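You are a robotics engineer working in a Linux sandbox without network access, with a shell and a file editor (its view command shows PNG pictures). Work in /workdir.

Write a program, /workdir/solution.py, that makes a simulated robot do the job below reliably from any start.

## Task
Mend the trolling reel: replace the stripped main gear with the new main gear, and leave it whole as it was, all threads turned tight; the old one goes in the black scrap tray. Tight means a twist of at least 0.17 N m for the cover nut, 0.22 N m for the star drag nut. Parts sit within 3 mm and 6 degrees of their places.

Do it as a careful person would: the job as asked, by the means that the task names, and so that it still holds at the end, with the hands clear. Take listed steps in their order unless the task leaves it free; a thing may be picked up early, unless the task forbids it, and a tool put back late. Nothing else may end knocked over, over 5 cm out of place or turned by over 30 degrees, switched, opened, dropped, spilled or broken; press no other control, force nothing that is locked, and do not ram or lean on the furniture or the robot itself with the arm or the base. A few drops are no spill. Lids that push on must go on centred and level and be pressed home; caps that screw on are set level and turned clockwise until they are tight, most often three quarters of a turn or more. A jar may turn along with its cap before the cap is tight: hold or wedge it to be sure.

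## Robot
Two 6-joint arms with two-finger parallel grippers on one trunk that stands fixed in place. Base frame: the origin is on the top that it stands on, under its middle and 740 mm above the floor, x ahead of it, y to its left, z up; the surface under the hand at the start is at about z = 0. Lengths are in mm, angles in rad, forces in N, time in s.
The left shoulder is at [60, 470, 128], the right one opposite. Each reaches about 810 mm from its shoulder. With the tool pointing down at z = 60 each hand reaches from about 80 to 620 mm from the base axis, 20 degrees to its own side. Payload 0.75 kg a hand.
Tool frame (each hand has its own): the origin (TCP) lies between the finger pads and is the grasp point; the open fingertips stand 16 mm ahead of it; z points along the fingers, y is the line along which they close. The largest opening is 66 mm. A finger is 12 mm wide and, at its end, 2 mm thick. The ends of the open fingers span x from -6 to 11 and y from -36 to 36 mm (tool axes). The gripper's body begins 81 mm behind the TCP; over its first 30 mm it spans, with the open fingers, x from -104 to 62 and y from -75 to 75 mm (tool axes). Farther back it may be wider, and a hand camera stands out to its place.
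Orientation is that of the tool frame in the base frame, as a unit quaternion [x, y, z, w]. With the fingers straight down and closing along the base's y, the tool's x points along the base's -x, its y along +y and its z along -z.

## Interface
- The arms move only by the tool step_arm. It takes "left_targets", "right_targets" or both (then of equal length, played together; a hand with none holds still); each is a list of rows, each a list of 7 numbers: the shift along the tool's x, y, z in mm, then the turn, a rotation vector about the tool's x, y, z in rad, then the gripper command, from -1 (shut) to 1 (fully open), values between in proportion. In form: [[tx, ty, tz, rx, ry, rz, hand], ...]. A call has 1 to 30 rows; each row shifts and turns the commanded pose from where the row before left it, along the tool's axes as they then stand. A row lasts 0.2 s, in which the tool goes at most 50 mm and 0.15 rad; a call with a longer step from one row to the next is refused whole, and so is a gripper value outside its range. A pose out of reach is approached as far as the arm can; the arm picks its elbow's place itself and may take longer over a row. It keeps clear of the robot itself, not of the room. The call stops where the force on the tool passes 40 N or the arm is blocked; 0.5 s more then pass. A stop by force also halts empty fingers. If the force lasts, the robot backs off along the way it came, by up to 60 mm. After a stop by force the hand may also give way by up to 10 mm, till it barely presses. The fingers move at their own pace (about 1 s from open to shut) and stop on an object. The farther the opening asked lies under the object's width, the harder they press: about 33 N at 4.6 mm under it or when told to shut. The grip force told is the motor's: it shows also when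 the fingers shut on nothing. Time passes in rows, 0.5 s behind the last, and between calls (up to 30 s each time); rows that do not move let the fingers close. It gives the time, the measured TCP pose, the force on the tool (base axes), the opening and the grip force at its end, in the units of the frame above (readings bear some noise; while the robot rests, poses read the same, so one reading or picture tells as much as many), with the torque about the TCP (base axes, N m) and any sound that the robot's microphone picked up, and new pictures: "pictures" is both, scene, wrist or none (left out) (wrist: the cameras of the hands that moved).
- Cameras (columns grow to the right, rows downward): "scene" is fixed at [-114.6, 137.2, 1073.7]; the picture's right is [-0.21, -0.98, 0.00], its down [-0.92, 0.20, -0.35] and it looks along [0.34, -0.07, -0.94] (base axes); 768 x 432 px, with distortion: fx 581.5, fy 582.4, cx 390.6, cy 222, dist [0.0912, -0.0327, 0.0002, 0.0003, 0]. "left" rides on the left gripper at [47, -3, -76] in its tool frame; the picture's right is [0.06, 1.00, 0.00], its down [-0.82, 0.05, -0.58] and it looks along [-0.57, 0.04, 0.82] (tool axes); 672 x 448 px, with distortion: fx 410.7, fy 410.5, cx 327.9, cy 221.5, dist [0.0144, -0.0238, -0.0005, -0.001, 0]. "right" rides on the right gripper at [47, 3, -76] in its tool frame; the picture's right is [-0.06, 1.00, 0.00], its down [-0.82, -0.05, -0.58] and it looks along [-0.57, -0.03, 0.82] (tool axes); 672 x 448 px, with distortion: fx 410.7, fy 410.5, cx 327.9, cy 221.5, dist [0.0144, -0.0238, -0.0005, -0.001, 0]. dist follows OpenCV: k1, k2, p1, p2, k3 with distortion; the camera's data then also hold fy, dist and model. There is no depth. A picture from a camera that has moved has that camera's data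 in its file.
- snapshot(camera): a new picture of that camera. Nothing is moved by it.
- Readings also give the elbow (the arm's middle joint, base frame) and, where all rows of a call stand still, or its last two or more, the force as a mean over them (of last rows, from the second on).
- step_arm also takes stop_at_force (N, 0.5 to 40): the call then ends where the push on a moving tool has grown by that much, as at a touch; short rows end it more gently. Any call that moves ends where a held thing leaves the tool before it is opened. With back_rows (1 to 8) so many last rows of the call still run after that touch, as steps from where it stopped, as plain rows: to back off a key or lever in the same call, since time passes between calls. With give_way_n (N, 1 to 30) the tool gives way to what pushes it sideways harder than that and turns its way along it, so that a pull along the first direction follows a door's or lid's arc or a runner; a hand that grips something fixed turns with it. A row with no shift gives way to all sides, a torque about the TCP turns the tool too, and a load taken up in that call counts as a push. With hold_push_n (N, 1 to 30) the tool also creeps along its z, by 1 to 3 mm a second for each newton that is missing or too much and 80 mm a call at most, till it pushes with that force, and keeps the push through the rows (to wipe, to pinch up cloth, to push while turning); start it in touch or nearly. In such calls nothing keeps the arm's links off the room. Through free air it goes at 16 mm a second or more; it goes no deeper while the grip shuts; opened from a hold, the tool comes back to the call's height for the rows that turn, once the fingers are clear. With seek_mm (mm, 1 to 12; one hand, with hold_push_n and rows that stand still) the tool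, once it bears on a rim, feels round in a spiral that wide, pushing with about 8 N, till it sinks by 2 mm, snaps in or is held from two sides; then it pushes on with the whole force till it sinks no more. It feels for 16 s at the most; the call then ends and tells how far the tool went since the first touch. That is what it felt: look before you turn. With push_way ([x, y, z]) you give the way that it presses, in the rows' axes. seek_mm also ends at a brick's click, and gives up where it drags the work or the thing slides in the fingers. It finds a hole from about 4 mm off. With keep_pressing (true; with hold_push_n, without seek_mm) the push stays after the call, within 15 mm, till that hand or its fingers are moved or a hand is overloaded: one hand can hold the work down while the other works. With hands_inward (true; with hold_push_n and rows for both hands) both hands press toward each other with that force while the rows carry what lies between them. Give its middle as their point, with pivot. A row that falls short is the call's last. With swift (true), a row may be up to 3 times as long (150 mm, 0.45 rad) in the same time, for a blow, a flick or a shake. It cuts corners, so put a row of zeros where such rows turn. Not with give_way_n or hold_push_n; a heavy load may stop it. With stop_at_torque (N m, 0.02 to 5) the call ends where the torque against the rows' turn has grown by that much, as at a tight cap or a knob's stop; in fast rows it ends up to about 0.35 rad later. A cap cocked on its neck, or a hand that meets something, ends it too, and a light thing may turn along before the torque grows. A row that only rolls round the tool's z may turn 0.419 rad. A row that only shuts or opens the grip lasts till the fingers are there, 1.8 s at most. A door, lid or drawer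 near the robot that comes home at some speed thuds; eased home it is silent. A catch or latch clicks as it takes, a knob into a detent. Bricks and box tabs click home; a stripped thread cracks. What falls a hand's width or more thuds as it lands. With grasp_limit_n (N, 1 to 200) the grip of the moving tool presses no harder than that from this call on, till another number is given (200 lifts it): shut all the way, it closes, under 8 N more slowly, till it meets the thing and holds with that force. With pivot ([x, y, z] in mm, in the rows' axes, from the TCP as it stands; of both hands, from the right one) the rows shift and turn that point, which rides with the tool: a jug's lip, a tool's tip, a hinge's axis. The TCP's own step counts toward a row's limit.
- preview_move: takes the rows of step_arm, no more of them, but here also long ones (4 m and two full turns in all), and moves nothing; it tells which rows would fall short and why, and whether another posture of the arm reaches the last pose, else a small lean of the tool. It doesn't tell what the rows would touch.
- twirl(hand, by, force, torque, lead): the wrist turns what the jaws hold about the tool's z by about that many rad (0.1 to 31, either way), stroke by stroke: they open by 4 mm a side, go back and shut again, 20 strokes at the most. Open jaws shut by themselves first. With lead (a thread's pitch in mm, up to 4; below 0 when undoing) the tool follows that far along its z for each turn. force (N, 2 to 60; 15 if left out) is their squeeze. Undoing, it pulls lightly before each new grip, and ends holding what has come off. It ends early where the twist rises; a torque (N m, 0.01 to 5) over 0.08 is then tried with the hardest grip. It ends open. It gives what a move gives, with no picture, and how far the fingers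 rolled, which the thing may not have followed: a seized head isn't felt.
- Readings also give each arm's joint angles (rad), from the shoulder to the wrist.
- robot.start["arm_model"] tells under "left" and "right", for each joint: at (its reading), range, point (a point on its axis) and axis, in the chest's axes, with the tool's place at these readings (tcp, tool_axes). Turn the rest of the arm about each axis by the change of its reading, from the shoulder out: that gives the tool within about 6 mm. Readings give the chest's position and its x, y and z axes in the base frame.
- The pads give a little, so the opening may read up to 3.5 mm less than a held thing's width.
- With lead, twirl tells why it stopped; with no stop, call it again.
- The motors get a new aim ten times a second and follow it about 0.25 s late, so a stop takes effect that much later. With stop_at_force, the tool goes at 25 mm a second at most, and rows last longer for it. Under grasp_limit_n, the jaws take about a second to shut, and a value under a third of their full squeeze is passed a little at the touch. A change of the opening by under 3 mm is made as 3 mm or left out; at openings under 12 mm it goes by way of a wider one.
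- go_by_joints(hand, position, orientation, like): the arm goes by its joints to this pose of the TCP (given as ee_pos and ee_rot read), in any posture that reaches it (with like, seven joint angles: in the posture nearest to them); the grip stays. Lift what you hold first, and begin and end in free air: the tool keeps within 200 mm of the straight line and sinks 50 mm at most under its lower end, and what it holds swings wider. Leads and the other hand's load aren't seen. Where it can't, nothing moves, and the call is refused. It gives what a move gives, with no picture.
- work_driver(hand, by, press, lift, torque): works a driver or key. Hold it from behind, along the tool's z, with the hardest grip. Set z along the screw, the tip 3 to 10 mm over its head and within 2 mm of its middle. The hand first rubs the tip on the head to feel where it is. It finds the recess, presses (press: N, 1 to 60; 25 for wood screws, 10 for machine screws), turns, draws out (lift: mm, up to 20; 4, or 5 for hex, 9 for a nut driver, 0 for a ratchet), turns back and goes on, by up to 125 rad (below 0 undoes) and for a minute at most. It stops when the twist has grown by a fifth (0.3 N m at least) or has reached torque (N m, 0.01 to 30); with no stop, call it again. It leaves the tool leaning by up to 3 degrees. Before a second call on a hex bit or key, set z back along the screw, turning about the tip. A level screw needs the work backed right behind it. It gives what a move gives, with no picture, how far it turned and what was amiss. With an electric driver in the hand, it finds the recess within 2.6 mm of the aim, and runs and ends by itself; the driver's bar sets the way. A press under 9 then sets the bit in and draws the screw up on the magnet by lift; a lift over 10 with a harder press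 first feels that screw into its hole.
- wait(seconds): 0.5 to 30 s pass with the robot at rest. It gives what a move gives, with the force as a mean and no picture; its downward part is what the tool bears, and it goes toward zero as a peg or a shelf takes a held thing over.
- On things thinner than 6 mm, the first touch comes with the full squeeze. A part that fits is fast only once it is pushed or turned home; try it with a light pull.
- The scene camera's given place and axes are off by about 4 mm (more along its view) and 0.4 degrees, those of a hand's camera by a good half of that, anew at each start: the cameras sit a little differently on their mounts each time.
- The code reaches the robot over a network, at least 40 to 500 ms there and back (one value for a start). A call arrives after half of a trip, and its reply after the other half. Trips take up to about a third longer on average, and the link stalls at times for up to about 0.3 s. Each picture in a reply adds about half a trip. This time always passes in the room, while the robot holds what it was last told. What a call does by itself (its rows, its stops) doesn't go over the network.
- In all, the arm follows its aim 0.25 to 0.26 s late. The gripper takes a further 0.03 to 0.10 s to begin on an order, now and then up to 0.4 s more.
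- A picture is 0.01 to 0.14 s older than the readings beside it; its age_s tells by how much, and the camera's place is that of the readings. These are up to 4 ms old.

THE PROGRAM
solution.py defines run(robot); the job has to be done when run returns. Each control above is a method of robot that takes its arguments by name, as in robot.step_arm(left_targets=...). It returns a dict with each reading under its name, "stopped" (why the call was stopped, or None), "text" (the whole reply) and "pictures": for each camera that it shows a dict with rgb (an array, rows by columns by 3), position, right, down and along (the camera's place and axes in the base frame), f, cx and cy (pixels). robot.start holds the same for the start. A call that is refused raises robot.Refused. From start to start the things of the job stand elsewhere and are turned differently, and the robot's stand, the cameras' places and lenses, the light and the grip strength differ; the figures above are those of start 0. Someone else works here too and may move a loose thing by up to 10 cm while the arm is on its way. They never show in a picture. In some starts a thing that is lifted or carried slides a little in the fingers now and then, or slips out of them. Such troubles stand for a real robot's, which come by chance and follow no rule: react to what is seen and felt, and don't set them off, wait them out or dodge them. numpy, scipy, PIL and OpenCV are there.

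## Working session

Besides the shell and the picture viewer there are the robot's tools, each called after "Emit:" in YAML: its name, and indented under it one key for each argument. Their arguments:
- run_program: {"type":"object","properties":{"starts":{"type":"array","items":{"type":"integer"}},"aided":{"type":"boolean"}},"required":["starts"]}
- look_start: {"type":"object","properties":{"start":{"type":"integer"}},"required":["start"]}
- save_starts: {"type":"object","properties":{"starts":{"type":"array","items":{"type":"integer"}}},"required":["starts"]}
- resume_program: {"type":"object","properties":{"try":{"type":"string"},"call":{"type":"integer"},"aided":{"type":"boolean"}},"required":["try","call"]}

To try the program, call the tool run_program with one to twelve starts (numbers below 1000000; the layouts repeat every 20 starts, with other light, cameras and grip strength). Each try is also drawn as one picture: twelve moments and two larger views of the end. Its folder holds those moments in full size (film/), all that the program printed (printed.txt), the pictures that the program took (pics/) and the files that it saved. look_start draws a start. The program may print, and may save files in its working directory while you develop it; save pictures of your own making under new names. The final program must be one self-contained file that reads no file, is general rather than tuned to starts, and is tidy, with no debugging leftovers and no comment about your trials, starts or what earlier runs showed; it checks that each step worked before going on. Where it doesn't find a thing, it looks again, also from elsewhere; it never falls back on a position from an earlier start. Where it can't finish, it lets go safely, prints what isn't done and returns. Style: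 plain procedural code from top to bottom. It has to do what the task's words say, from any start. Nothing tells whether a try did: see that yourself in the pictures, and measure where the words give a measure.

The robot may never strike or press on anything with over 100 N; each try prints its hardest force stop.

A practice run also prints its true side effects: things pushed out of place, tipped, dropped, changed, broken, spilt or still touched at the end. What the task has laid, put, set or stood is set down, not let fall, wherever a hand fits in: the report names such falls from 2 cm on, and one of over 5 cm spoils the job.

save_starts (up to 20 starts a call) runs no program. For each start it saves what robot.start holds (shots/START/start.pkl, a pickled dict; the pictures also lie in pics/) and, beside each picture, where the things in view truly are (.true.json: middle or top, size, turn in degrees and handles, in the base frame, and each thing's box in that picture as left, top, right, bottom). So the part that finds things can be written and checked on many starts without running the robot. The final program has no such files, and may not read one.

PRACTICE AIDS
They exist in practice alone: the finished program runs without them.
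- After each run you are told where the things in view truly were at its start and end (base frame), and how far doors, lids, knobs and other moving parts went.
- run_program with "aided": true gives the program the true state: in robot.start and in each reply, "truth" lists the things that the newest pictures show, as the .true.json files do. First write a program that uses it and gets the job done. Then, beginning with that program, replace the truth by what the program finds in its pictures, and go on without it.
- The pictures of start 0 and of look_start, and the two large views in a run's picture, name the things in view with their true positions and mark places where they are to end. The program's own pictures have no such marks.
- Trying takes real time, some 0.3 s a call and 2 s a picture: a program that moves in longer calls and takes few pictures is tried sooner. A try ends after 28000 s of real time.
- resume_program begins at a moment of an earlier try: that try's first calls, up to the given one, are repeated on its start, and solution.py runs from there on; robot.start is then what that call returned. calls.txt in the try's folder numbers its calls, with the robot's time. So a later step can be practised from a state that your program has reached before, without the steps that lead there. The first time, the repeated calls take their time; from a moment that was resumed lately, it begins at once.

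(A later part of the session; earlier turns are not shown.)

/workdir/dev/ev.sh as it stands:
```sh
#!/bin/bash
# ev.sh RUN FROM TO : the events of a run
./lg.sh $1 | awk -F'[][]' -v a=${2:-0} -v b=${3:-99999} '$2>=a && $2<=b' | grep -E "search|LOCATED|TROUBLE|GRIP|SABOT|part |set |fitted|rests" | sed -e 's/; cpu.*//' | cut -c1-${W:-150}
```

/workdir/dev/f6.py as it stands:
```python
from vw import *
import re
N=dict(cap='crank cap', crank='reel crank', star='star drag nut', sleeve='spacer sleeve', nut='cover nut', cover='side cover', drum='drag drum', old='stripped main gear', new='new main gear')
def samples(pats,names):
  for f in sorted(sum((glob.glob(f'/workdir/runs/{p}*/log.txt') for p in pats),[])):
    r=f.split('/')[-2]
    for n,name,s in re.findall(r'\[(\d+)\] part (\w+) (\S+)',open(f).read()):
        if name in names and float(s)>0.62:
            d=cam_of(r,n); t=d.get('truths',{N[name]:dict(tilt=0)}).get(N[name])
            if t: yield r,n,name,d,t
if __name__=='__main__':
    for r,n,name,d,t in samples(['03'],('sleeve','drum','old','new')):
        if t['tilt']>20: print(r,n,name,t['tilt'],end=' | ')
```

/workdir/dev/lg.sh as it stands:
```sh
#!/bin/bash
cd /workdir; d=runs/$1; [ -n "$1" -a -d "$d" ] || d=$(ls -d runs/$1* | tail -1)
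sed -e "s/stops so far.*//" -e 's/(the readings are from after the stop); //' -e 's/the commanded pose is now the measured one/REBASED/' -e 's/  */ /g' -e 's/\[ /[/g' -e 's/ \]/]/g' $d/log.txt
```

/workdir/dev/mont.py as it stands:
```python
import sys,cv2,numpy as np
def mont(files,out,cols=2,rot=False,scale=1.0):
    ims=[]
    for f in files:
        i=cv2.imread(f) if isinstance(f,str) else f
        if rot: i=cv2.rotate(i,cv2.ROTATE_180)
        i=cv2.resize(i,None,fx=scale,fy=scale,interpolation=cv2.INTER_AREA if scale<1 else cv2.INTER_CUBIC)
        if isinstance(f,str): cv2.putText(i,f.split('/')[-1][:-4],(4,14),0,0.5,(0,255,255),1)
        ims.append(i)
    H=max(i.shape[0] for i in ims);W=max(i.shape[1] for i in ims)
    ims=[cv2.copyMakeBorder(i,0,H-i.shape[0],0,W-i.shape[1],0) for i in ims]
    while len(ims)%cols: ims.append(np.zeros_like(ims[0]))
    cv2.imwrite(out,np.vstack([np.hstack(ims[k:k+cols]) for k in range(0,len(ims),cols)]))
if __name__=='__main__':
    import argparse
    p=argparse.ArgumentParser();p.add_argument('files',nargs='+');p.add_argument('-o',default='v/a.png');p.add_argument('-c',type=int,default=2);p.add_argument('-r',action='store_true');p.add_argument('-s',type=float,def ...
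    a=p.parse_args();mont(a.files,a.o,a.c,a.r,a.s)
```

Emit:
run_program:
  starts: [121,122,123,124,125,126]
  aided: true

```text
start 121: the program ran to its end; ended at 506 s after 316 calls; force stops 0; side effects: none; picture: runs/035_start121/film.png
truly, at the start (base frame, mm): trolling reel middle [209.0, -94.0, 96.0], turned -120.0 degrees; new main gear middle [248.0, 166.0, 13.0], turned -109.0 degrees; side cover middle [208.0, -96.0, 117.0], turned -120.0 degrees; reel crank middle [194.0, -120.0, 187.0], turned -120.0 degrees; cover nut middle [214.0, -85.0, 142.0], turned -120.0 degrees; star drag nut middle [194.0, -120.0, 164.0], turned -120.0 degrees; crank cap middle [194.0, -120.0, 189.0], turned -120.0 degrees; black scrap tray top [221.0, -331.0, 4.0], turned -94.0 degrees; black scrap tray middle [221.0, -331.0, 15.0], turned -94.0 degrees; gear change leaflet middle [556.0, -193.0, 133.0], turned -90.0 degrees; white spares tray middle [248.0, 166.0, 8.0], turned -109.0 degrees
truly, at the end (base frame, mm): trolling reel middle [208.0, -95.0, 96.0], turned -120.0 degrees; new main gear middle [248.0, 166.0, 13.0], turned -109.0 degrees; side cover middle [207.0, -97.0, 117.0], turned -120.0 degrees; spacer sleeve middle [193.0, -122.0, 150.0], turned -120.0 degrees; reel crank middle [284.0, -630.0, 18.0], turned 147.0 degrees; cover nut middle [213.0, -87.0, 142.0], turned -120.0 degrees; star drag nut middle [271.0, -482.0, 6.0], turned 120.0 degrees; crank cap middle [238.0, -551.0, 9.0], turned 156.0 degrees; black scrap tray top [221.0, -331.0, 4.0], turned -94.0 degrees; black scrap tray middle [221.0, -331.0, 15.0], turned -94.0 degrees; white spares tray middle [248.0, 166.0, 8.0], turned -109.0 degrees; gear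 change leaflet middle [556.0, -193.0, 133.0], turned -90.0 degrees; decoy motor middle [580.0, 290.0, 27.0], turned 102.0 degrees
Mishap: the crank has slipped from the fingers.
Mishap: the star drag nut has slipped from the fingers.
The reel is mended.

start 122: the program ran to its end; ended at 582 s after 336 calls; force stops 0; side effects: none; picture: runs/035_start122/film.png
truly, at the start (base frame, mm): trolling reel middle [167.0, -43.0, 96.0], turned -95.0 degrees; new main gear middle [213.0, 195.0, 13.0], turned -81.0 degrees; side cover middle [167.0, -45.0, 117.0], turned -95.0 degrees; reel crank middle [164.0, -72.0, 187.0], turned -95.0 degrees; cover nut middle [168.0, -33.0, 142.0], turned -95.0 degrees; star drag nut middle [164.0, -72.0, 164.0], turned -95.0 degrees; crank cap middle [164.0, -72.0, 189.0], turned -95.0 degrees; black scrap tray top [172.0, -273.0, 4.0], turned -89.0 degrees; black scrap tray middle [172.0, -273.0, 15.0], turned -89.0 degrees; decoy motor middle [530.0, 340.0, 27.0], turned 102.0 degrees; white spares tray middle [213.0, 195.0, 8.0], turned -81.0 degrees
truly, at the end (base frame, mm): trolling reel middle [167.0, -43.0, 96.0], turned -95.0 degrees; new main gear middle [213.0, 195.0, 13.0], turned -81.0 degrees; side cover middle [166.0, -45.0, 117.0], turned -95.0 degrees; spacer sleeve middle [164.0, -73.0, 150.0], turned -95.0 degrees; reel crank middle [284.0, -626.0, 18.0], turned 147.0 degrees; cover nut middle [168.0, -33.0, 142.0], turned -95.0 degrees; star drag nut middle [272.0, -452.0, 6.0], turned 123.0 degrees; crank cap middle [240.0, -550.0, 9.0], turned 157.0 degrees; black scrap tray top [172.0, -281.0, 4.0], turned -88.0 degrees; black scrap tray middle [172.0, -281.0, 15.0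], turned -88.0 degrees; decoy motor middle [530.0, 340.0, 27.0], turned 102.0 degrees; white spares tray middle [213.0, 195.0, 8.0], turned -81.0 degrees
Mishap: the crank has slipped from the fingers.
Mishap: the star drag nut has slipped from the fingers.
The reel is mended.

start 123: the program ran to its end; ended at 676 s after 399 calls; force stops 0; side effects: none; picture: runs/035_start123/film.png
truly, at the start (base frame, mm): trolling reel middle [166.0, 41.0, 96.0], turned -98.0 degrees; new main gear middle [143.0, 267.0, 13.0], turned -99.0 degrees; side cover middle [165.0, 39.0, 117.0], turned -98.0 degrees; spacer sleeve middle [162.0, 11.0, 150.0], turned -98.0 degrees; reel crank middle [162.0, 11.0, 187.0], turned -98.0 degrees; cover nut middle [167.0, 51.0, 142.0], turned -98.0 degrees; star drag nut middle [162.0, 11.0, 164.0], turned -98.0 degrees; crank cap middle [162.0, 11.0, 189.0], turned -98.0 degrees; black scrap tray top [172.0, -240.0, 4.0], turned -96.0 degrees; gear change leaflet middle [462.0, -72.0, 133.0], turned -95.0 degrees; black scrap tray middle [172.0, -240.0, 15.0], turned -96.0 degrees; white spares tray middle [143.0, 267.0, 8.0], turned -99.0 degrees
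truly, at the end (base frame, mm): trolling reel middle [166.0, 41.0, 96.0], turned -97.0 degrees; new main gear middle [143.0, 267.0, 13.0], turned -99.0 degrees; side cover middle [165.0, 39.0, 117.0], turned -97.0 degrees; spacer sleeve middle [162.0, 11.0, 150.0], turned -97.0 degrees; reel crank middle [166.0, -80.0, 25.0], turned -120.0 degrees; cover nut middle [167.0, 51.0, 142.0], turned -97.0 degrees; star drag nut middle [275.0, -451.0, 6.0], turned -58.0 degrees; crank cap middle [243.0, -547.0, 9.0], turned 156.0 degrees; black scrap tray top [172.0, -240.0, 4.0], turned -96.0 degrees; decoy motor middle [480.0, 390.0, 27.0], turned 102.0 degrees; white spares tray middle [143.0, 267.0, 8.0], turned -99.0 degrees; black scrap tray middle [172.0, -240.0, 15.0], turned -96.0 degrees
Mishap: the crank has slipped from the fingers.
Mishap: the hand has no room to take the crank.
Mishap: the hand has no room to take the crank.
Mishap: the hand has no room to take the crank.
Mishap: the hand has no room to take the crank.
FAILED crank
Mishap: the star drag nut has slipped from the fingers.
The reel is mended.

start 124: the program ran to its end; ended at 656 s after 322 calls; force stops 0; side effects: none; picture: runs/035_start124/film.png
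truly, at the start (base frame, mm): trolling reel middle [197.0, 25.0, 96.0], turned -94.0 degrees; new main gear middle [186.0, 311.0, 13.0], turned -106.0 degrees; side cover middle [197.0, 23.0, 117.0], turned -94.0 degrees; reel crank middle [195.0, -5.0, 187.0], turned -94.0 degrees; cover nut middle [198.0, 35.0, 142.0], turned -94.0 degrees; star drag nut middle [195.0, -5.0, 164.0], turned -94.0 degrees; crank cap middle [195.0, -5.0, 189.0], turned -94.0 degrees; black scrap tray top [176.0, -176.0, 4.0], turned -85.0 degrees; black scrap tray middle [176.0, -176.0, 15.0], turned -85.0 degrees; gear change leaflet middle [521.0, -45.0, 133.0], turned -94.0 degrees; white spares tray middle [186.0, 311.0, 8.0], turned -106.0 degrees; decoy motor middle [530.0, 440.0, 27.0], turned 102.0 degrees
truly, at the end (base frame, mm): trolling reel middle [197.0, 25.0, 96.0], turned -94.0 degrees; new main gear middle [186.0, 311.0, 13.0], turned -106.0 degrees; side cover middle [197.0, 23.0, 117.0], turned -94.0 degrees; spacer sleeve middle [195.0, -5.0, 150.0], turned -94.0 degrees; reel crank middle [291.0, -621.0, 18.0], turned 146.0 degrees; cover nut middle [198.0, 35.0, 142.0], turned -94.0 degrees; star drag nut middle [276.0, -476.0, 6.0], turned -117.0 degrees; crank cap middle [245.0, -548.0, 9.0], turned 156.0 degrees; black scrap tray top [176.0, -176.0, 4.0], turned -85.0 degrees; white spares tray middle [186.0, 311.0, 8.0], turned -106.0 degrees; decoy motor middle [530.0, 440.0, 27.0], turned 102.0 degrees; black scrap tray middle [176.0, -176.0, 15.0], turned -85.0 degrees
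Mishap: the crank has slipped from the fingers.
Mishap: the star drag nut has slipped from the fingers.
The reel is mended.

start 125: the program ran to its end; ended at 1098 s after 554 calls; force stops 0; side effects: none; picture: runs/035_start125/film.png
truly, at the start (base frame, mm): trolling reel middle [161.0, -65.0, 96.0], turned -100.0 degrees; new main gear middle [217.0, 237.0, 13.0], turned -110.0 degrees; side cover middle [160.0, -67.0, 117.0], turned -100.0 degrees; reel crank middle [155.0, -94.0, 187.0], turned -100.0 degrees; cover nut middle [162.0, -55.0, 142.0], turned -100.0 degrees; star drag nut middle [155.0, -94.0, 164.0], turned -100.0 degrees; crank cap middle [155.0, -94.0, 189.0], turned -100.0 degrees; black scrap tray top [189.0, -280.0, 4.0], turned -86.0 degrees; black scrap tray middle [189.0, -280.0, 15.0], turned -86.0 degrees; decoy motor middle [530.0, 340.0, 27.0], turned 102.0 degrees; white spares tray middle [217.0, 237.0, 8.0], turned -110.0 degrees
truly, at the end (base frame, mm): trolling reel middle [160.0, -67.0, 96.0], turned -101.0 degrees; new main gear middle [217.0, 237.0, 13.0], turned -110.0 degrees; side cover middle [160.0, -69.0, 117.0], turned -101.0 degrees; spacer sleeve middle [155.0, -96.0, 150.0], turned -101.0 degrees; reel crank middle [293.0, -621.0, 18.0], turned 146.0 degrees; cover nut middle [162.0, -57.0, 142.0], turned -100.0 degrees; star drag nut middle [235.0, -244.0, 10.0], turned 83.0 degrees; crank cap middle [248.0, -546.0, 9.0], turned 157.0 degrees; black scrap tray top [197.0, -279.0, 4.0], turned -89.0 degrees; black scrap tray middle [197.0, -279.0, 15.0], turned -89.0 degrees; white spares tray middle [217.0, 237.0, 8.0], turned -110.0 degrees; decoy motor middle [530.0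, 340.0, 27.0], turned 102.0 degrees
Mishap: the crank has slipped from the fingers.
Mishap: the crank is not where it was.
Mishap: a place is out of reach.
Mishap: a place is out of reach.
Mishap: the star drag nut has slipped from the fingers.
Mishap: the star drag nut is nowhere to be seen.
Mishap: gone.
Mishap: gone.
Mishap: gone.
FAILED star
The reel is mended.

start 126: the program ran to its end; ended at 931 s after 421 calls; force stops 0; side effects: none; picture: runs/035_start126/film.png
truly, at the start (base frame, mm): trolling reel middle [171.0, 22.0, 96.0], turned -102.0 degrees; new main gear middle [145.0, 278.0, 13.0], turned -69.0 degrees; side cover middle [171.0, 20.0, 117.0], turned -102.0 degrees; reel crank middle [165.0, -8.0, 187.0], turned -102.0 degrees; cover nut middle [173.0, 31.0, 142.0], turned -102.0 degrees; star drag nut middle [165.0, -8.0, 164.0], turned -102.0 degrees; crank cap middle [165.0, -8.0, 189.0], turned -102.0 degrees; black scrap tray top [167.0, -231.0, 4.0], turned -93.0 degrees; gear change leaflet middle [447.0, -93.0, 133.0], turned -95.0 degrees; black scrap tray middle [167.0, -231.0, 15.0], turned -93.0 degrees; decoy motor middle [480.0, 390.0, 27.0], turned 102.0 degrees; white spares tray middle [145.0, 278.0, 8.0], turned -69.0 degrees
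truly, at the end (base frame, mm): trolling reel middle [171.0, 22.0, 96.0], turned -102.0 degrees; new main gear middle [145.0, 278.0, 13.0], turned -69.0 degrees; side cover middle [171.0, 20.0, 117.0], turned -102.0 degrees; spacer sleeve middle [165.0, -8.0, 150.0], turned -102.0 degrees; reel crank middle [263.0, -146.0, 18.0], turned -161.0 degrees; cover nut middle [173.0, 31.0, 142.0], turned -102.0 degrees; star drag nut middle [267.0, -462.0, 6.0], turned -58.0 degrees; crank cap middle [239.0, -544.0, 9.0], turned 156.0 degrees; black scrap tray top [166.0, -245.0, 4.0], turned -98.0 degrees; decoy motor middle [480.0, 390.0, 27.0], turned 102.0 degrees; white spares tray middle [145.0, 278.0, 8.0], turned -69.0 degrees; black scrap tray middle [166.0, -245.0, 15.0], turned -98.0 degrees
Mishap: the crank has slipped from the fingers.
Mishap: the crank is nowhere to be seen.
Mishap: gone.
Mishap: gone.
Mishap: gone.
FAILED crank
Mishap: the star drag nut has slipped from the fingers.
The reel is mended.
```

```bash
cd /workdir/dev; for s in 121 122 123 124 125 126; do echo "== $s"; ./lg.sh 035_start$s | grep -E "LEAFLET|checkpoint|search leaflet" | cut -c1-170 | head -24; done
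```

```text
== 121
[13] == checkpoint find_reel reel call 13 cpu 39
[16] search leaflet 0.38 [461. -192. -1.] 0; 0.36 [459. -192. -0.] 0; 0.34 [457. -192. -0.] 0; cpu 40
[16] LEAFLET [557.04 -190.49 -0.83] 0.8628700441072581 ([556.0, -193.0, 133.0], -90.0, 0)
[16] == checkpoint find_leaflet leaflet call 16 cpu 40
[19] == checkpoint locate tray call 19 cpu 42
[48] == checkpoint take_off cap call 48 cpu 44
[157] == checkpoint take_off crank call 157 cpu 65
[304] == checkpoint take_off star call 304 cpu 79
== 122
[13] == checkpoint find_reel reel call 13 cpu 39
[15] search leaflet 0.33 [424. -79. -0.] 0; 0.29 [423. -80. -0.] 0; 0.29 [423. -80. -0.] 0; cpu 40
[15] LEAFLET [519.52 -91.35 -0.46] -7.348250550891964 ([514.0, -99.0, 133.0], -96.0, 0)
[15] == checkpoint find_leaflet leaflet call 15 cpu 40
[20] == checkpoint locate tray call 20 cpu 44
[49] == checkpoint take_off cap call 49 cpu 45
[174] == checkpoint take_off crank call 174 cpu 64
[324] == checkpoint take_off star call 324 cpu 84
== 123
[13] == checkpoint find_reel reel call 13 cpu 38
[15] search leaflet 0.37 [375. -71. 1.] 0; 0.37 [376. -71. 1.] 0; 0.19 [510. -117. 0.] 0; cpu 39
[15] LEAFLET [471.14 -81.26 0.32] -6.228761602726543 ([462.0, -72.0, 133.0], -95.0, 0)
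[15] == checkpoint find_leaflet leaflet call 15 cpu 39
[18] == checkpoint locate tray call 18 cpu 42
[48] == checkpoint take_off cap call 48 cpu 43
[142] == checkpoint take_off crank call 142 cpu 81
[386] == checkpoint take_off star call 386 cpu 99
== 124
[13] == checkpoint find_reel reel call 13 cpu 38
[16] search leaflet 0.33 [440. -42. 0.] 0; 0.33 [440. -42. 0.] 0; 0.33 [440. -42. 0.] 0; cpu 39
[16] LEAFLET [536.32 -48.13 0.22] -3.737877657299909 ([521.0, -45.0, 133.0], -94.0, 0)
[16] == checkpoint find_leaflet leaflet call 16 cpu 39
[19] == checkpoint locate tray call 19 cpu 42
[47] == checkpoint take_off cap call 47 cpu 43
[105] == checkpoint take_off crank call 105 cpu 60
[309] == checkpoint take_off star call 309 cpu 77
== 125
[13] == checkpoint find_reel reel call 13 cpu 39
[15] search leaflet 0.44 [419. -98. 0.] 0; 0.41 [419. -98. 0.] 0; 0.41 [419. -98. 0.] 0; cpu 40
[15] LEAFLET [515.56 -99.94 0.23] -1.1316532423931198 ([505.0, -95.0, 133.0], -91.0, 0)
[15] == checkpoint find_leaflet leaflet call 15 cpu 40
[18] == checkpoint locate tray call 18 cpu 43
[49] == checkpoint take_off cap call 49 cpu 44
[337] == checkpoint take_off crank call 337 cpu 152
[544] == checkpoint take_off star call 544 cpu 270
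== 126
[13] == checkpoint find_reel reel call 13 cpu 43
[15] search leaflet 0.56 [361. -87. -0.] 0; 0.55 [358. -86. 0.] 0; 0.55 [359. -86. -0.] 0; cpu 44
[15] LEAFLET [456.75 -94.49 -0.42] -4.659136131158445 ([447.0, -93.0, 133.0], -95.0, 0)
[15] == checkpoint find_leaflet leaflet call 15 cpu 44
[35] == checkpoint locate tray call 35 cpu 50
[68] == checkpoint take_off cap call 68 cpu 52
[278] == checkpoint take_off crank call 278 cpu 298
[408] == checkpoint take_off star call 408 cpu 314
```

```bash
cd /workdir/dev; for s in 123 125 126; do echo "== $s"; W=140 ./ev.sh 035_start$s 60 999 | grep -v -E "fitted|search leaflet" | head -70; done
```

```text
== 123
[63] SABOTAGE crank [165.0, -9.6, 214.3]
[63] TROUBLE the crank has slipped from the fingers [166.76 -16.61 217.82]
[78] search crank 0.16 [74. 44. 36.] 175; 0.11 [169. 91. 164.] 176; 0.09 [159. 56. 193.] 176
[79] search crank 0.26 [51. 32. 14.] 100; 0.23 [69. 13. 1.] 9; 0.23 [69. 13. 1.] 9
[80] search crank 0.21 [69. 13. 1.] 9; 0.20 [69. 13. 1.] 9; 0.18 [70. 33. -1.] 6
[81] search crank 0.20 [69. 13. 1.] 9; 0.20 [69. 33. -1.] 6; 0.19 [70. 13. 1.] 8
[83] search crank 0.34 [145. -76. 14.] 98; 0.13 [129. -70. 36.] 176; 0.09 [156. -37. 59.] 176
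[86] search crank 0.45 [145. -70. 18.] 105; 0.20 [144. -102. 19.] 107; 0.16 [120. -53. 14.] 98
[86] LOCATED crank [145.27 -69.66 18.04] [0.85 -0.45 -0.28] truth ([166.0, -80.0, 25.0], -123.0, 108)
[98] TROUBLE the hand has no room to take the crank [299.76 -469.19 296.47]
[110] TROUBLE the hand has no room to take the crank [299.31 -469.17 296.7]
[122] TROUBLE the hand has no room to take the crank [298.64 -470.13 296.58]
[134] TROUBLE the hand has no room to take the crank [299.08 -469.23 296.6]
[217] SABOTAGE star [191.5, -117.2, 226.0]
[217] TROUBLE the star drag nut has slipped from the fingers [191.78 -122.72 228.85]
[232] search star 0.16 [247. -59. -0.] 7; 0.16 [236. -67. 24.] 86; 0.15 [248. -63. 24.] 90
[235] search star 0.36 [243. -59. 0.] 15; 0.35 [244. -59. 1.] 14; 0.25 [245. -62. 12.] 163
[235] LOCATED star [243.32 -58.93 0.25] [0.14 -0.23 0.96] truth ([245.0, -64.0, 17.0], -98.0, 149)
[235] GRIP right star False lean -11.0 66.0
[241] part star 0.71 [-2.92 -4.97 11.4 -7.05 20.74 7.42] [240.4 -63.9 11.65]
[241] GRIP right star False lean 30.0 66.0
[248] part star 0.79 [-2.08 1.1 -0.22 0.78 2.75 -0.09] [238.32 -62.8 11.43]
[251] part star 0.79 [2.38 -0.71 1.47 -0.98 -1.03 0.92] [240.7 -63.51 12.89]
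[270] set star 4.0
[274] part star 0.77 [-0.1 0.52 -4.02 -0. 0. -0.38] [269.07 -462.88 -0.18]
[274] GRIP right star False lean -32.0 66.0
[279] part star 0.77 [-0.38 1.45 -1.72 0.96 -0.79 0.24] [268.69 -461.43 10.15]
[281] part star 0.79 [0.51 -0.45 0.79 2.52 2.15 -0.16] [269.19 -461.88 10.94]
[315] set star 2.0
[319] part star 0.8 [0.19 -2.53 0.87 0.85 0.13 0.28] [270.88 -472.03 25.18]
[319] GRIP right star False lean -33.0 66.0
[325] part star 0.73 [-1.8 -1.94 0.32 -0.68 0.38 -0.58] [269.08 -473.97 25.5]
[328] part star 0.68 [0.64 -0.9 0.48 -3.46 -0.34 0.1] [269.72 -474.86 25.98]
[347] set star 3.9
[351] part star 0.75 [0.07 0.88 -2.46 -0. -0. 0.46] [268.1 -465.42 0.73]
[351] GRIP right star False lean -32.0 66.0
[357] part star 0.74 [-0.84 -0.02 -3.86 1.19 0.08 0.3] [267.26 -465.44 8.92]
[357] GRIP right star True lean 0.0 66.0
[362] part star 0.8 [2.12 -0.39 2.19 -1.19 -0.08 -0.18] [269.36 -465.58 -0.94]
[365] part star 0.79 [-0.24 -0.13 0.89 0. 0. -0.03] [269.12 -465.72 -0.05]
[382] set star 1.0
[386] part star 0.8 [0.34 13.87 -0.65 0. 0. 0.72] [271.23 -451.65 0.04]
== 125
[65] SABOTAGE crank [156.7, -116.1, 225.2]
[65] TROUBLE the crank has slipped from the fingers [160.61 -124.45 224.81]
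[80] search crank 0.21 [61. -77. -1.] 10; 0.20 [87. -9. 35.] 173; 0.17 [53. 16. 12.] 95
[82] search crank 0.20 [60. -114. -0.] 11; 0.19 [60. -75. -1.] 10; 0.19 [69. -96. 20.] 106
[83] search crank 0.19 [88. -37. 15.] 101; 0.19 [69. -96. 20.] 106; 0.18 [60. -76. -1.] 10
[85] search crank 0.19 [81. -97. 14.] 97; 0.18 [60. -78. -2.] 3; 0.18 [60. -98. -2.] 2
[86] search crank 0.23 [96. -39. 12.] 92; 0.17 [61. -46. 36.] 179; 0.17 [80. -26. 35.] 179
[87] search crank 0.22 [100. -19. 13.] 94; 0.19 [92. -42. 12.] 93; 0.19 [86. -59. 12.] 91
[88] search crank 0.18 [80. -26. 35.] 179; 0.18 [87. -59. 12.] 91; 0.17 [80. -9. 36.] 178
[90] search crank 0.24 [12. -219. 11.] 96; 0.19 [107. -210. 16.] 100; 0.18 [27. -159. 36.] 178
[93] search crank 0.22 [-27. -230. 13.] 86; 0.22 [-11. -194. 18.] 106; 0.19 [-27. -181. 14.] 100
[95] search crank 0.20 [-3. -174. 13.] 94; 0.09 [29. -176. 17.] 106; 0.09 [4. -204. 19.] 102
[97] search crank 0.20 [-29. -232. 12.] 79; 0.19 [-10. -195. 11.] 82; 0.18 [-20. -194. 14.] 97
[101] search crank 0.22 [92. -168. 19.] 108; 0.16 [86. -216. 33.] 167; 0.16 [98. -216. 0.] 7
[105] search crank 0.17 [88. -233. 31.] 165; 0.17 [117. -233. 14.] 86; 0.13 [96. -215. -1.] 1
[109] search crank 0.16 [123. -183. -3.] 4; 0.15 [98. -216. -0.] 4; 0.14 [126. -161. 11.] 89
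[112] search crank 0.38 [202. -217. 38.] 178; 0.29 [197. -212. 61.] 177; 0.16 [181. -204. 13.] 91
[115] search crank 0.34 [201. -213. 36.] 176; 0.20 [175. -169. 18.] 107; 0.13 [191. -203. 33.] 171
[120] search crank 0.34 [201. -214. 38.] 176; 0.34 [201. -214. 37.] 176; 0.14 [203. -213. 27.] 13
[124] search crank 0.34 [201. -215. 39.] 178; 0.14 [203. -219. 38.] 173; 0.08 [232. -194. 35.] 173
[129] search crank 0.29 [42. -135. 15.] 98; 0.17 [60. -136. 1.] 6; 0.17 [60. -136. 1.] 6
[133] search crank 0.22 [49. -137. 17.] 105; 0.17 [54. -174. 18.] 102; 0.16 [50. -121. 34.] 165
[137] search crank 0.23 [77. -136. 13.] 96; 0.22 [59. -116. 11.] 92; 0.20 [48. -136. 13.] 88
[140] search crank 0.26 [199. -216. 38.] 176; 0.17 [51. -106. 18.] 103; 0.15 [-12. -149. 35.] 169
[141] search crank 0.12 [55. -15. 35.] 177; 0.11 [63. -16. 13.] 89
[142] search crank 0.12 [55. -15. 35.] 176; 0.11 [55. -15. 35.] 176
[143] search crank 0.12 [55. -15. 35.] 178; 0.10 [55. -15. 35.] 177; 0.09 [62. -16. 13.] 88
[145] search crank 0.23 [16. -90. 17.] 104; 0.22 [43. -114. 18.] 100; 0.20 [65. -117. 35.] 172
[146] search crank 0.21 [65. -117. 35.] 172; 0.21 [43. -114. 18.] 100; 0.21 [16. -90. 17.] 103
[148] search crank 0.27 [80. -76. 12.] 93; 0.26 [80. -96. 13.] 92; 0.21 [29. -91. 16.] 101
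[150] search crank 0.15 [212. -194. 36.] 177; 0.08 [196. 173. 36.] 179; 0.08 [229. -196. 36.] 179
[152] search crank 0.24 [67. -94. 35.] 168; 0.21 [68. -77. 35.] 170; 0.21 [89. -17. 16.] 103
[153] search crank 0.25 [67. -95. 35.] 168; 0.21 [44. -35. 15.] 101; 0.21 [89. -18. 16.] 103
[154] search crank 0.24 [67. -95. 35.] 168; 0.22 [68. -77. 35.] 169; 0.21 [89. -18. 16.] 103
[157] search crank 0.20 [155. -164. 17.] 102; 0.19 [191. -169. 18.] 104; 0.17 [173. -165. 15.] 97
[161] search crank 0.40 [202. -215. 38.] 178; 0.40 [202. -215. 38.] 177; 0.40 [202. -215. 37.] 178
[161] LOCATED crank [201.89 -215.09 37.83] [0.02 0.02 -1.] truth ([204.0, -212.0, 22.0], 150.0, 180)
[161] GRIP right crank False lean -27.0 30
[167] part crank 0.85 [-2.03 1.57 0.99 -1.85 3.03 0.64] [199.86 -213.52 38.82]
[169] part crank 0.85 [-0.11 0.55 0.13 0.26 -0.22 0.14] [199.76 -212.97 38.95]
[192] set crank -1.2
[196] part crank 0.22 [23.36 10.28 2.5 -5.33 -1.77 -0.97] [298.58 -632.07 59.31]
[196] TROUBLE the crank is not where it was [253.68 -670.62 96.73]
[211] search crank 0.48 [227. -660. 16.] 102; 0.19 [223. -653. 7.] 77; 0.10 [277. -639. 36.] 172
[213] search crank 0.49 [229. -661. 16.] 104; 0.49 [229. -661. 15.] 104; 0.19 [233. -661. 11.] 94
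[213] LOCATED crank [229.04 -660.52 15.72] [-0.62 0.74 -0.26] truth ([227.0, -643.0, 11.0], 42.0, 93)
[213] GRIP right crank False lean -5.0 36
[216] part crank 0.8 [0.01 -0.49 -4.8 10.68 6.08 0.45] [229.04 -661.01 10.93]
[216] GRIP right crank False lean -5.0 36
[221] part crank 0.82 [0.86 0.38 -2.3 2.76 1.75 0.04] [229.91 -660.62 8.63]
[221] TROUBLE a place is out of reach [170.7 -665. 78.16]
[229] TROUBLE a place is out of reach [167.01 -659.08 116.73]
[244] GRIP right crank False lean -2.0 36
[248] part crank 0.81 [-0.75 -0.3 2.24 -2.47 -1.27 -0.] [229.16 -660.92 10.86]
[250] part crank 0.79 [-0.92 0.9 -4. 4.16 6. -0.19] [228.23 -660.02 6.87]
[270] set crank -1.0
[274] part crank 0.83 [-0.37 0.75 1.96 0.34 0. -0.85] [274.82 -638.07 11.48]
[274] GRIP right crank False lean -33.0 36
[279] part crank 0.82 [0.88 -1.75 0.73 -0.27 0.25 -0.12] [275.7 -639.82 12.2]
[283] part crank 0.82 [0.45 0.05 -0.1 0.07 0.13 0.1] [276.15 -639.76 12.1]
[305] set crank 0.0
[309] part crank 0.81 [-2.74 5.03 1.2 0. 0. 0.49] [284.36 -621.95 -0.49]
[309] GRIP right crank True lean -0.0 38
[314] part crank 0.8 [-1.48 -0.3 -1.9 0. 0. -0.48] [282.87 -622.25 -2.39]
[316] part crank 0.82 [0.65 0.11 -0.13 0. 0. 0.01] [283.52 -622.14 -2.52]
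[333] set crank -1.7
[337] part crank 0.83 [-0.52 0.15 0.68 0. 0. -0.06] [284.16 -625.08 -2.43]
[413] SABOTAGE star [197.6, -237.8, 219.0]
[413] TROUBLE the star drag nut has slipped from the fingers [199.5 -244.37 219.11]
[426] search star 0.14 [236. -250. 27.] 99; 0.11 [223. -248. 25.] 80; 0.07 [233. -245. 26.] 89
== 126
[64] set cap -2.2
[68] part cap 0.84 [-0.63 0.72 1.02 -0. 0. -0.44] [237.15 -547.66 -1.68]
[82] SABOTAGE crank [172.3, -43.5, 222.3]
[82] TROUBLE the crank has slipped from the fingers [177.91 -46.47 223.41]
[97] search crank 0.07 [149. 53. 165.] 170; 0.06 [132. 69. 139.] 91; 0.02 [104. 82. 36.] 177
[99] search crank 0.12 [104. -227. 37.] 170; 0.11 [136. -85. 36.] 175; 0.10 [112. -228. 37.] 172
[101] search crank 0.12 [111. -226. 38.] 177; 0.12 [162. -182. 39.] 172; 0.07 [161. -168. 39.] 177
[104] search crank 0.11 [102. -248. 25.] 4
[106] search crank 0.15 [100. -245. 62.] 175; 0.13 [99. -244. 66.] 176; 0.12 [91. -205. 0.] 7
[108] search crank 0.14 [110. -207. 11.] 90; 0.12 [92. -212. 37.] 169; 0.06 [137. -181. 41.] 176
[112] search crank 0.14 [160. -170. 13.] 92; 0.13 [24. -66. 35.] 174; 0.12 [264. -148. 39.] 177
[115] search crank 0.04 [109. -194. 36.] 176
[117] search crank cpu 96
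[119] search crank 0.14 [157. -176. 18.] 98
[120] search crank 0.01 [42. -110. 15.] 104; 0.01 [22. -110. 13.] 100; 0.01 [22. -111. 13.] 97
[121] search crank 0.01 [22. -111. 13.] 99; 0.00 [11. -105. 35.] 170; 0.00 [12. -97. 11.] 90
[122] search crank 0.01 [22. -110. 13.] 100; 0.01 [42. -110. 15.] 104; 0.00 [19. -110. 35.] 171
[125] search crank 0.16 [580. 550. 12.] 92; 0.15 [-38. -250. 36.] 176; 0.12 [-107. -250. 36.] 176
[127] search crank 0.13 [602. 555. 6.] 76; 0.11 [613. 555. -0.] 5; 0.11 [615. 536. 1.] 4
[129] search crank 0.13 [603. 566. 5.] 72; 0.08 [616. 585. -0.] 1; 0.08 [618. 602. -0.] 2
[131] search crank 0.11 [613. 558. 2.] 10; 0.09 [614. 611. 0.] 8; 0.08 [603. 553. 7.] 78
[135] search crank 0.03 [-19. -297. 16.] 106; 0.02 [-38. -297. 15.] 101; 0.02 [-30. -297. -2.] 12
[137] search crank 0.03 [-78. -280. 23.] 109; 0.01 [-82. -233. 36.] 170; 0.00 [-76. -210. 35.] 172
[139] search crank 0.03 [-72. -280. 21.] 108; 0.01 [-85. -226. 15.] 101; 0.01 [-51. -279. 1.] 1
[142] search crank 0.07 [147. 62. 143.] 95; 0.07 [198. 197. 11.] 89; 0.04 [174. 195. 35.] 176
[145] search crank 0.03 [-98. -296. 15.] 102; 0.02 [-129. -296. 11.] 87; 0.02 [-79. -296. 17.] 107
[147] search crank 0.02 [-90. -263. 14.] 94; 0.01 [-82. -273. 18.] 100; 0.01 [-100. -294. 30.] 172
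[149] search crank 0.02 [-115. -254. 19.] 101; 0.02 [-126. -224. 15.] 100; 0.01 [-102. -247. 34.] 169
[151] search crank 0.08 [265. -158. 10.] 81; 0.05 [261. -117. 14.] 94; 0.04 [264. -120. 36.] 176
[155] search crank 0.03 [278. -172. 35.] 179; 0.03 [302. -97. 12.] 93
[159] search crank 0.06 [299. -116. 15.] 103; 0.03 [259. -150. 34.] 169; 0.01 [287. -110. 36.] 176
[162] search crank 0.14 [269. -135. -0.] 6; 0.07 [254. -146. 0.] 5
[165] search crank 0.09 [163. 125. 35.] 173; 0.09 [179. 51. 141.] 93; 0.08 [142. 145. 36.] 178
[168] search crank cpu 169
[171] search crank 0.13 [303. 634. -0.] 4; 0.12 [385. 634. -0.] 7; 0.11 [324. 635. -1.] 3
[173] search crank 0.19 [355. 624. 7.] 76; 0.17 [325. 624. 9.] 76; 0.13 [277. 627. 35.] 164
[175] search crank 0.10 [333. 645. 1.] 1; 0.09 [354. 643. 35.] 179; 0.08 [354. 642. -1.] 3
[177] search crank 0.15 [323. 625. 9.] 82; 0.14 [337. 637. -1.] 8; 0.13 [311. 637. 0.] 2
[179] search crank 0.14 [393. 636. -1.] 5; 0.13 [409. 624. 7.] 76; 0.13 [407. 636. -1.] 4
[181] search crank 0.11 [422. 631. 11.] 91; 0.10 [415. 650. -2.] 1; 0.08 [392. 642. 11.] 90
[183] search crank 0.17 [415. 625. 9.] 83; 0.15 [433. 636. -1.] 5; 0.14 [392. 637. 0.] 6
[187] search crank 0.12 [37. -49. 36.] 176; 0.10 [53. -41. 36.] 174; 0.09 [63. -31. -1.] 6
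[189] search crank 0.14 [245. -161. 36.] 178; 0.14 [173. -319. 35.] 173; 0.10 [179. -175. 1.] 5
[191] search crank 0.11 [165. -325. 34.] 164; 0.10 [166. -315. -2.] 8; 0.08 [170. -313. 64.] 175
[193] search crank 0.11 [145. -301. 64.] 179; 0.11 [168. -321. 39.] 89; 0.07 [158. -302. 27.] 1
[195] search crank 0.13 [173. -313. -2.] 5; 0.08 [149. -303. 30.] 10; 0.05 [155. -319. 34.] 168
[199] search crank 0.07 [119. 340. 36.] 165; 0.06 [249. 115. 36.] 178; 0.06 [172. 227. 36.] 179
[202] search crank 0.13 [220. -269. 37.] 175; 0.07 [337. -266. 36.] 178; 0.06 [194. -296. 64.] 177
[204] search crank 0.08 [231. -270. 61.] 177; 0.05 [245. -224. 14.] 94; 0.04 [175. -302. 41.] 174
[206] search crank 0.14 [218. -261. 35.] 75; 0.02 [245. -219. 36.] 178
[208] search crank cpu 236
[212] search crank 0.10 [164. 637. -1.] 10; 0.10 [467. 665. 12.] 92; 0.08 [248. 637. -1.] 8
[215] search crank 0.13 [162. -183. 38.] 172; 0.09 [111. -226. 38.] 177; 0.08 [260. -148. 37.] 175
[217] search crank cpu 261
[220] search crank 0.15 [73. 46. -0.] 4; 0.15 [76. 27. -1.] 2; 0.14 [73. 46. -0.] 4
[222] search crank cpu 272
[223] search crank cpu 272
[224] search crank cpu 272
[226] search crank cpu 281
[229] search crank 0.16 [216. 302. 9.] 86; 0.14 [205. 311. 36.] 173; 0.12 [205. 311. 36.] 175
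[231] search crank 0.11 [203. 227. 18.] 109; 0.10 [223. 293. 17.] 110; 0.10 [216. 312. 17.] 110
[233] search crank 0.19 [218. 311. 14.] 85; 0.07 [202. 309. 36.] 178; 0.04 [182. 275. -3.] 1
[235] search crank 0.08 [201. 225. 15.] 109; 0.08 [225. 290. 13.] 101; 0.07 [220. 304. 13.] 101
[235] TROUBLE the crank is nowhere to be seen [296.49 -471.73 302.86]
[248] TROUBLE gone [165.45 -29.23 248.84]
[259] TROUBLE gone [164.77 -30.12 248.84]
[270] TROUBLE gone [164.28 -30.99 249.76]
[354] SABOTAGE star [195.3, -146.4, 224.6]
[354] TROUBLE the star drag nut has slipped from the fingers [201.05 -148.05 226.35]
[369] search star 0.36 [180. -122. -1.] 5; 0.29 [180. -123. 11.] 174; 0.13 [174. -123. 24.] 98
```

```bash
cd /workdir/dev; cat vw.py | head -60; python3 vw.py 035_start126:112 035_start126:162 035_start126:159 035_start126:189 035_start125:80 035_start125:112 -c 3 -s 0.8
```

```text
import sys,pickle,glob,argparse
from util import *
from see import *
from mont import mont
def last(): return sorted(glob.glob('/workdir/runs/*'))[-1]
def rundir(r): return last() if r is None else (glob.glob(f'/workdir/runs/{r}')+glob.glob(f'/workdir/runs/{r}*'))[0]
def cam_of(r,n):
    d=pickle.load(open(f'{rundir(r)}/cam_{int(n):03d}.pkl','rb'))
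    if 'png' in d['cam']: d['cam']['rgb']=cv2.imdecode(d['cam']['png'],1)
    return d
if __name__=='__main__':
    p=argparse.ArgumentParser();p.add_argument('n',nargs='*');p.add_argument('-r');p.add_argument('-c',type=int,default=2);p.add_argument('-s',type=float,default=1);p.add_argument('-o',action='store_true');p.add_argument('-k',type=int,nargs=4);p.add_argument('-g',type=float,default=1)
    a=p.parse_args(); ims=[]
    for n in a.n or [f.split('_')[-1][:-4] for f in sorted(glob.glob(rundir(a.r)+'/cam_*.pkl'))]:
        r,n=n.split(':') if ':' in n else (a.r,n)
        d=cam_of(r,n); c=d['cam']; items=[]
        if a.o:
            items=[(SHAPES[k],T) for k,T in c.get('show',())]
            if d['reel'] is not None: items+=[(SHAPES[k],inv(c['T'])@d['reel']@T) for k,T in d['on'].items()]
        H,W=c['rgb'].shape[:2]
        crop=None if a.k is None else (W-a.k[2],H-a.k[3],W-a.k[0],H-a.k[1])
        im=overlay(c,items,a.s,others=finger_items(inv(d['mount']),d['width']) if W<700 else (),crop=crop,gamma=a.g)
        im=np.ascontiguousarray(im); cv2.putText(im,f"{n} {d['tag']}",(4,14),0,0.5,(0,255,255),1); ims.append(im)
    mont(ims,'/workdir/v/a.png',a.c)
```

View /workdir/v/a.png

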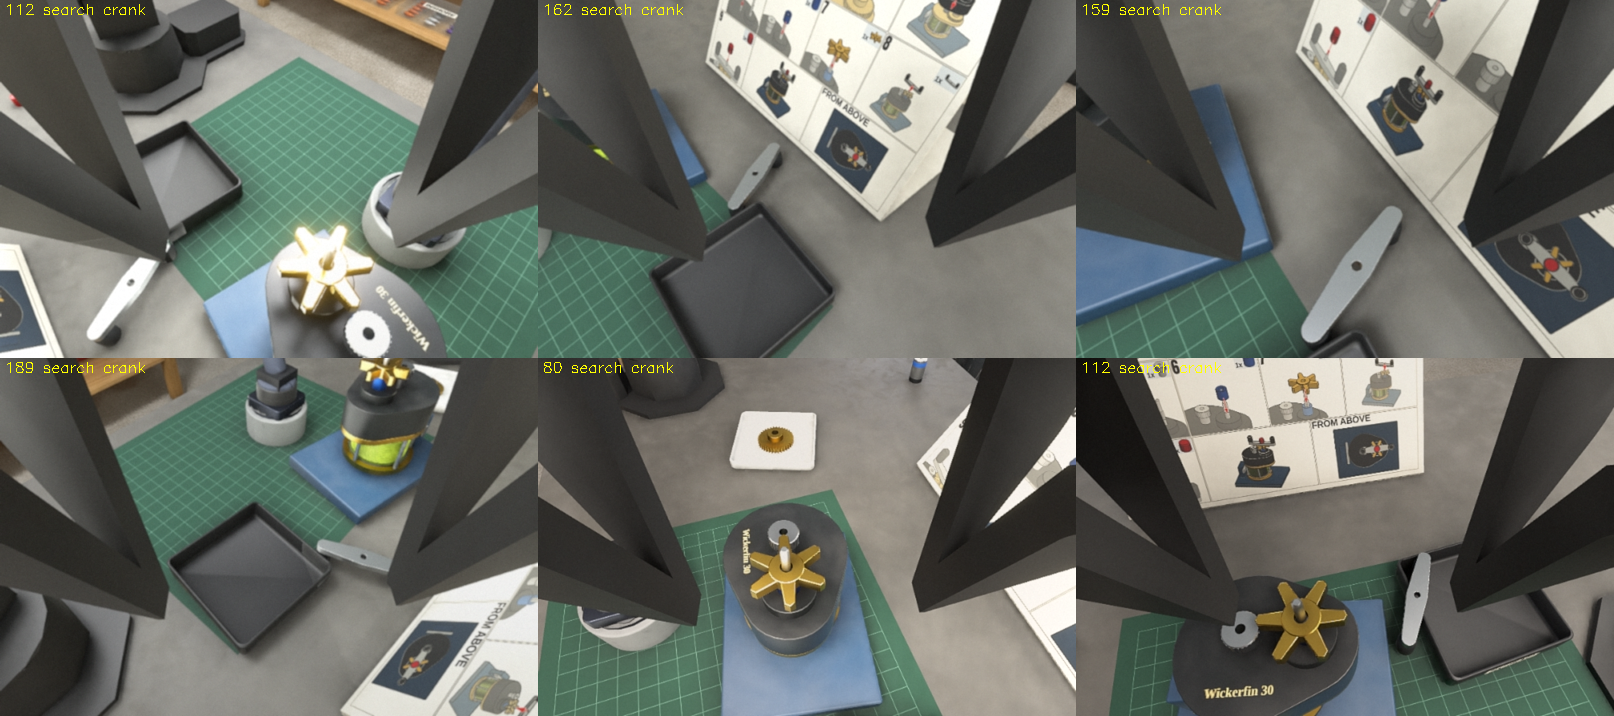

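```bash
cd /workdir/dev; cat st1.py; cat f7.py; cat f9.py | head -40; cat util.py
```

```text
import glob,re,sys,numpy as np,collections
S=collections.defaultdict(list)
for f in sorted(sum((glob.glob(f'/workdir/runs/{p}*/log.txt') for p in sys.argv[1:]),[])):
    best={}
    for l in open(f):
        m=re.match(r'\[(\d+)\] (see|fitted|held|part) (\w+) (?:(?:0|24) )?(\d\.\d+)',l)
        if m: k=(m[2],m[3],m[1]); best[k]=max(best.get(k,0),float(m[4]))
        m=re.match(r'\[(\d+)\] surprise (\S+)',l)
        if m: S['surprise',''].append(-float(m[2]))
    for (a,b,_),v in best.items(): S[a,b].append(v)
for k,v in sorted(S.items()): print(*k,len(v),np.sort(v)[:4].round(2),np.percentile(v,[10,50]).round(2))
from vw import *
ims=[]
for a in sys.argv[1:]:
    r,n=a.split(':'); d=cam_of(r,n); c=d['cam']; name,T=c['show'][0]
    m=np.mean(bounds(SHAPES[name],frame()),0); u=project(c,apply(T,m)[None])[0]; h=int(np.ptp(bounds(SHAPES[name],frame()),axis=0).max()*0.8*c['f']/apply(T,m)[2])
    im=cv2.getRectSubPix(c['rgb'],(2*h,2*h),tuple(u.tolist())); im=cv2.resize(im[::-1,::-1,::-1].copy(),(300,300),interpolation=cv2.INTER_CUBIC)
    cv2.putText(im,f'{n} {name}',(4,14),0,0.5,(0,255,255),1); ims.append(im)
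mont(ims,'/workdir/v/a.png',4)
from f6 import *
import collections
R=collections.defaultdict(list)
for r,n,name,d,t in samples(['029','03'],('cap',)):
    c=d['cam']; T=c['show'][0][1]; P=c['T']@T; out=[]
    if abs(P[2,2])<0.9: continue
    top=inv(c['T'])@frame(apply(P,(0,0,9))+(0,0,9))
    for rad in (2.6,3,3.4,3.8,4.2):
        e=mark(rad,0)['edges']; _,_,miss,w,share=edge_misses(c,apply(top,e[:,:3]),e[:,3:6]@top[:3,:3].T,0.8); out.append(w.sum()/share.sum())
    if t['tilt']>20: print(r,n,t['tilt'],np.round(out,2))
    else: R[0].append(out)
v=np.array(R[0]); print(len(v),np.median(v,0).round(2),np.sort(v,0)[-4:].round(2))
import json,cv2,numpy as np,glob,pickle
from geo import *
np.set_printoptions(precision=2, suppress=True, linewidth=170)
def load(f):
    f=f[:-4] if f.endswith('.png') else f
    c=json.load(open(f+'.json')); c['rgb']=cv2.imread(f+'.png')[:,:,::-1].copy(); c['name']=f
    c.setdefault('fy',c['f']); c.setdefault('dist',[0]*5)
    return c
def overlay(cam,items,scale=2,rot=True,others=(),crop=None,gamma=1.0):
    im=cam['rgb'][:,:,::-1]
    if gamma!=1: im=(255*(im/255.)**gamma).astype(np.uint8)
    im=cv2.resize(im,None,fx=scale,fy=scale,interpolation=cv2.INTER_CUBIC)
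    cols=[(0,255,255),(255,0,255),(255,255,0),(0,128,255),(0,255,0),(255,255,255)]
    for i,(s,T) in enumerate(items):
        p,_=visible_edges(cam,s,T,list(items[:i])+list(items[i+1:])+list(others))
        for u in project(cam,apply(T,p)):
            x,y=np.round((u+.5)*scale-.5).astype(int)
            if scale>=3: cv2.circle(im,(x,y),1,cols[i%6],-1)
            else: im[y,x]=cols[i%6]
    if crop is not None:
        x0,y0,x1,y1=[int(c*scale) for c in crop]; im=im[max(y0,0):y1,max(x0,0):x1]
    return cv2.rotate(im,cv2.ROTATE_180) if rot else im
def pose(r,h):
    T=np.eye(4); T[:3,:3]=Rot.from_quat(r[h+'_ee_rot']).as_matrix(); T[:3,3]=r[h+'_ee_pos']; return T
def calib_run(d):
    log=pickle.load(open(d+'/log.pkl','rb'))
    files=sorted(f for f in glob.glob(d+'/pics/*.png') if not f.split('/')[-1].startswith('000'))
    skip={1,37,39,41,43,45,47,49,51,53,55,56}
    idx=[i for i in range(1,len(log)) if i not in {1}|set(range(38,56,2))|{56}]
    assert len(idx)==len(files),(len(idx),len(files))
    out=[]
    for i,f in zip(idx,files):
        c=load(f); c['r']=log[i]; c['side']=log[i]['h']; c['tool']=pose(log[i],c['side']); c['w']=log[i][c['side']+'_grip_width']
        c['q']=np.array(log[i][c['side']+'_joint angles'])[[0,1,3,4,5,6]]
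        out.append(c)
    return log,out
```

```bash
cd /workdir/dev; for f in f3 f4 f5 f6; do echo "--- $f"; cat $f.py; done; du -sh ../runs; ls ../runs | sed 's/_.*//' | uniq -c | tail -12
```

```text
--- f3
import pickle,glob,cv2,numpy as np
from mont import mont
np.set_printoptions(precision=1,suppress=True,linewidth=200)
ims=[]
for d in sorted(glob.glob('/workdir/runs/023_*')):
    log,ch=pickle.load(open(d+'/fr.pkl','rb'))
    for R in (533,260):
        L=[l for l in log if l[0]==R]; c=np.array([l[1] for l in L])*1000; q=np.array([l[2] for l in L])*1000
        for j in range(6):
            im=np.full((190,260,3),255,np.uint8); m=(c[:,j].max()+c[:,j].min())/2
            P=lambda x,y:(int(130+3*x),int(95-3*y))
            for v in range(-40,41,10): cv2.line(im,P(-45,v),P(45,v),(200,200,200) if v else (120,120,120)); cv2.line(im,P(v,-40),P(v,40),(230,230,230))
            pts=[P(a-m,a-b) for a,b in zip(c[:,j],q[:,j])]
            for a,b in zip(pts,pts[1:]): cv2.line(im,a,b,(255,160,100),1,cv2.LINE_AA)
            for a in pts: cv2.circle(im,a,2,(0,0,200),-1)
            cv2.putText(im,f'{d[-7:]} R{R} j{j} {sum(not l[5] for l in L)}',(3,12),0,.4,(0,0,0)); ims.append(im)
mont(ims,'/workdir/v/a.png',6)
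--- f4
import pickle,glob,numpy as np
from kin import *
from scipy.optimize import least_squares
np.set_printoptions(precision=1,suppress=True,linewidth=200)
for d in sorted(glob.glob('/workdir/runs/023_*')):
    log,ch=pickle.load(open(d+'/fr.pkl','rb'))
    for R in (533,440,260):
        L=[l for l in log if l[0]==R]; c=np.array([l[1] for l in L])*1000; q=np.array([l[2] for l in L])*1000; raw=np.array([l[6] for l in L])[:,JOINTS]*1000
        out=[]
        for src in (q,raw):
            W=[];M=[];S=[]
            for j in range(6):
                def sim(x):
                    y=[];v=src[0,j]
                    for u in c[:,j]:
                        v=np.clip(v,u-x[0]-abs(x[1]),u-x[0]+abs(x[1])); y.append(v)
                    return np.array(y)-src[:,j]
                r=min((least_squares(sim,[np.mean(c[:,j]-src[:,j]),w]) for w in (2,6,12)),key=lambda r:r.cost)
                M.append(r.x[0]);W.append(abs(r.x[1]));S.append(np.std(r.fun))
            out.append((np.array(M),np.array(W),np.array(S)))
        print(d[-7:],R,'q2 %.2f'%(q[0,2]/1000),'ik-raw sd',np.std(q-raw,0),'| ik mid',out[0][0],'half',out[0][1],'res',out[0][2],'| raw half',out[1][1],'res',out[1][2])
print(log[3][6])
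--- f5
import pickle,glob,numpy as np,sys
from kin import *
np.set_printoptions(precision=1,suppress=True,linewidth=200,formatter={'float':lambda v:'%5.1f'%v})
log,ch=pickle.load(open('/workdir/runs/023_start8/fr.pkl','rb'))
for R in (440,):
    L=[l for l in log if l[0]==R]; c=np.array([l[1] for l in L])*1000; raw=np.array([l[6] for l in L])[:,JOINTS]*1000
    for k in range(1,45):
        print(k%2,'dc',c[k]-c[k-1],'dq',raw[k]-raw[k-1],'lag',c[k]-raw[k])
--- f6
from vw import *
import re
N=dict(cap='crank cap', crank='reel crank', star='star drag nut', sleeve='spacer sleeve', nut='cover nut', cover='side cover', drum='drag drum', old='stripped main gear', new='new main gear')
def samples(pats,names):
  for f in sorted(sum((glob.glob(f'/workdir/runs/{p}*/log.txt') for p in pats),[])):
    r=f.split('/')[-2]
    for n,name,s in re.findall(r'\[(\d+)\] part (\w+) (\S+)',open(f).read()):
        if name in names and float(s)>0.62:
            d=cam_of(r,n); t=d.get('truths',{N[name]:dict(tilt=0)}).get(N[name])
            if t: yield r,n,name,d,t
if __name__=='__main__':
    for r,n,name,d,t in samples(['03'],('sleeve','drum','old','new')):
        if t['tilt']>20: print(r,n,name,t['tilt'],end=' | ')
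4.5G	../runs
      1 024
      2 025
      2 026
      2 027
      6 028
      2 029
      4 030
      1 031
      4 032
      8 033
      6 034
      6 035
```

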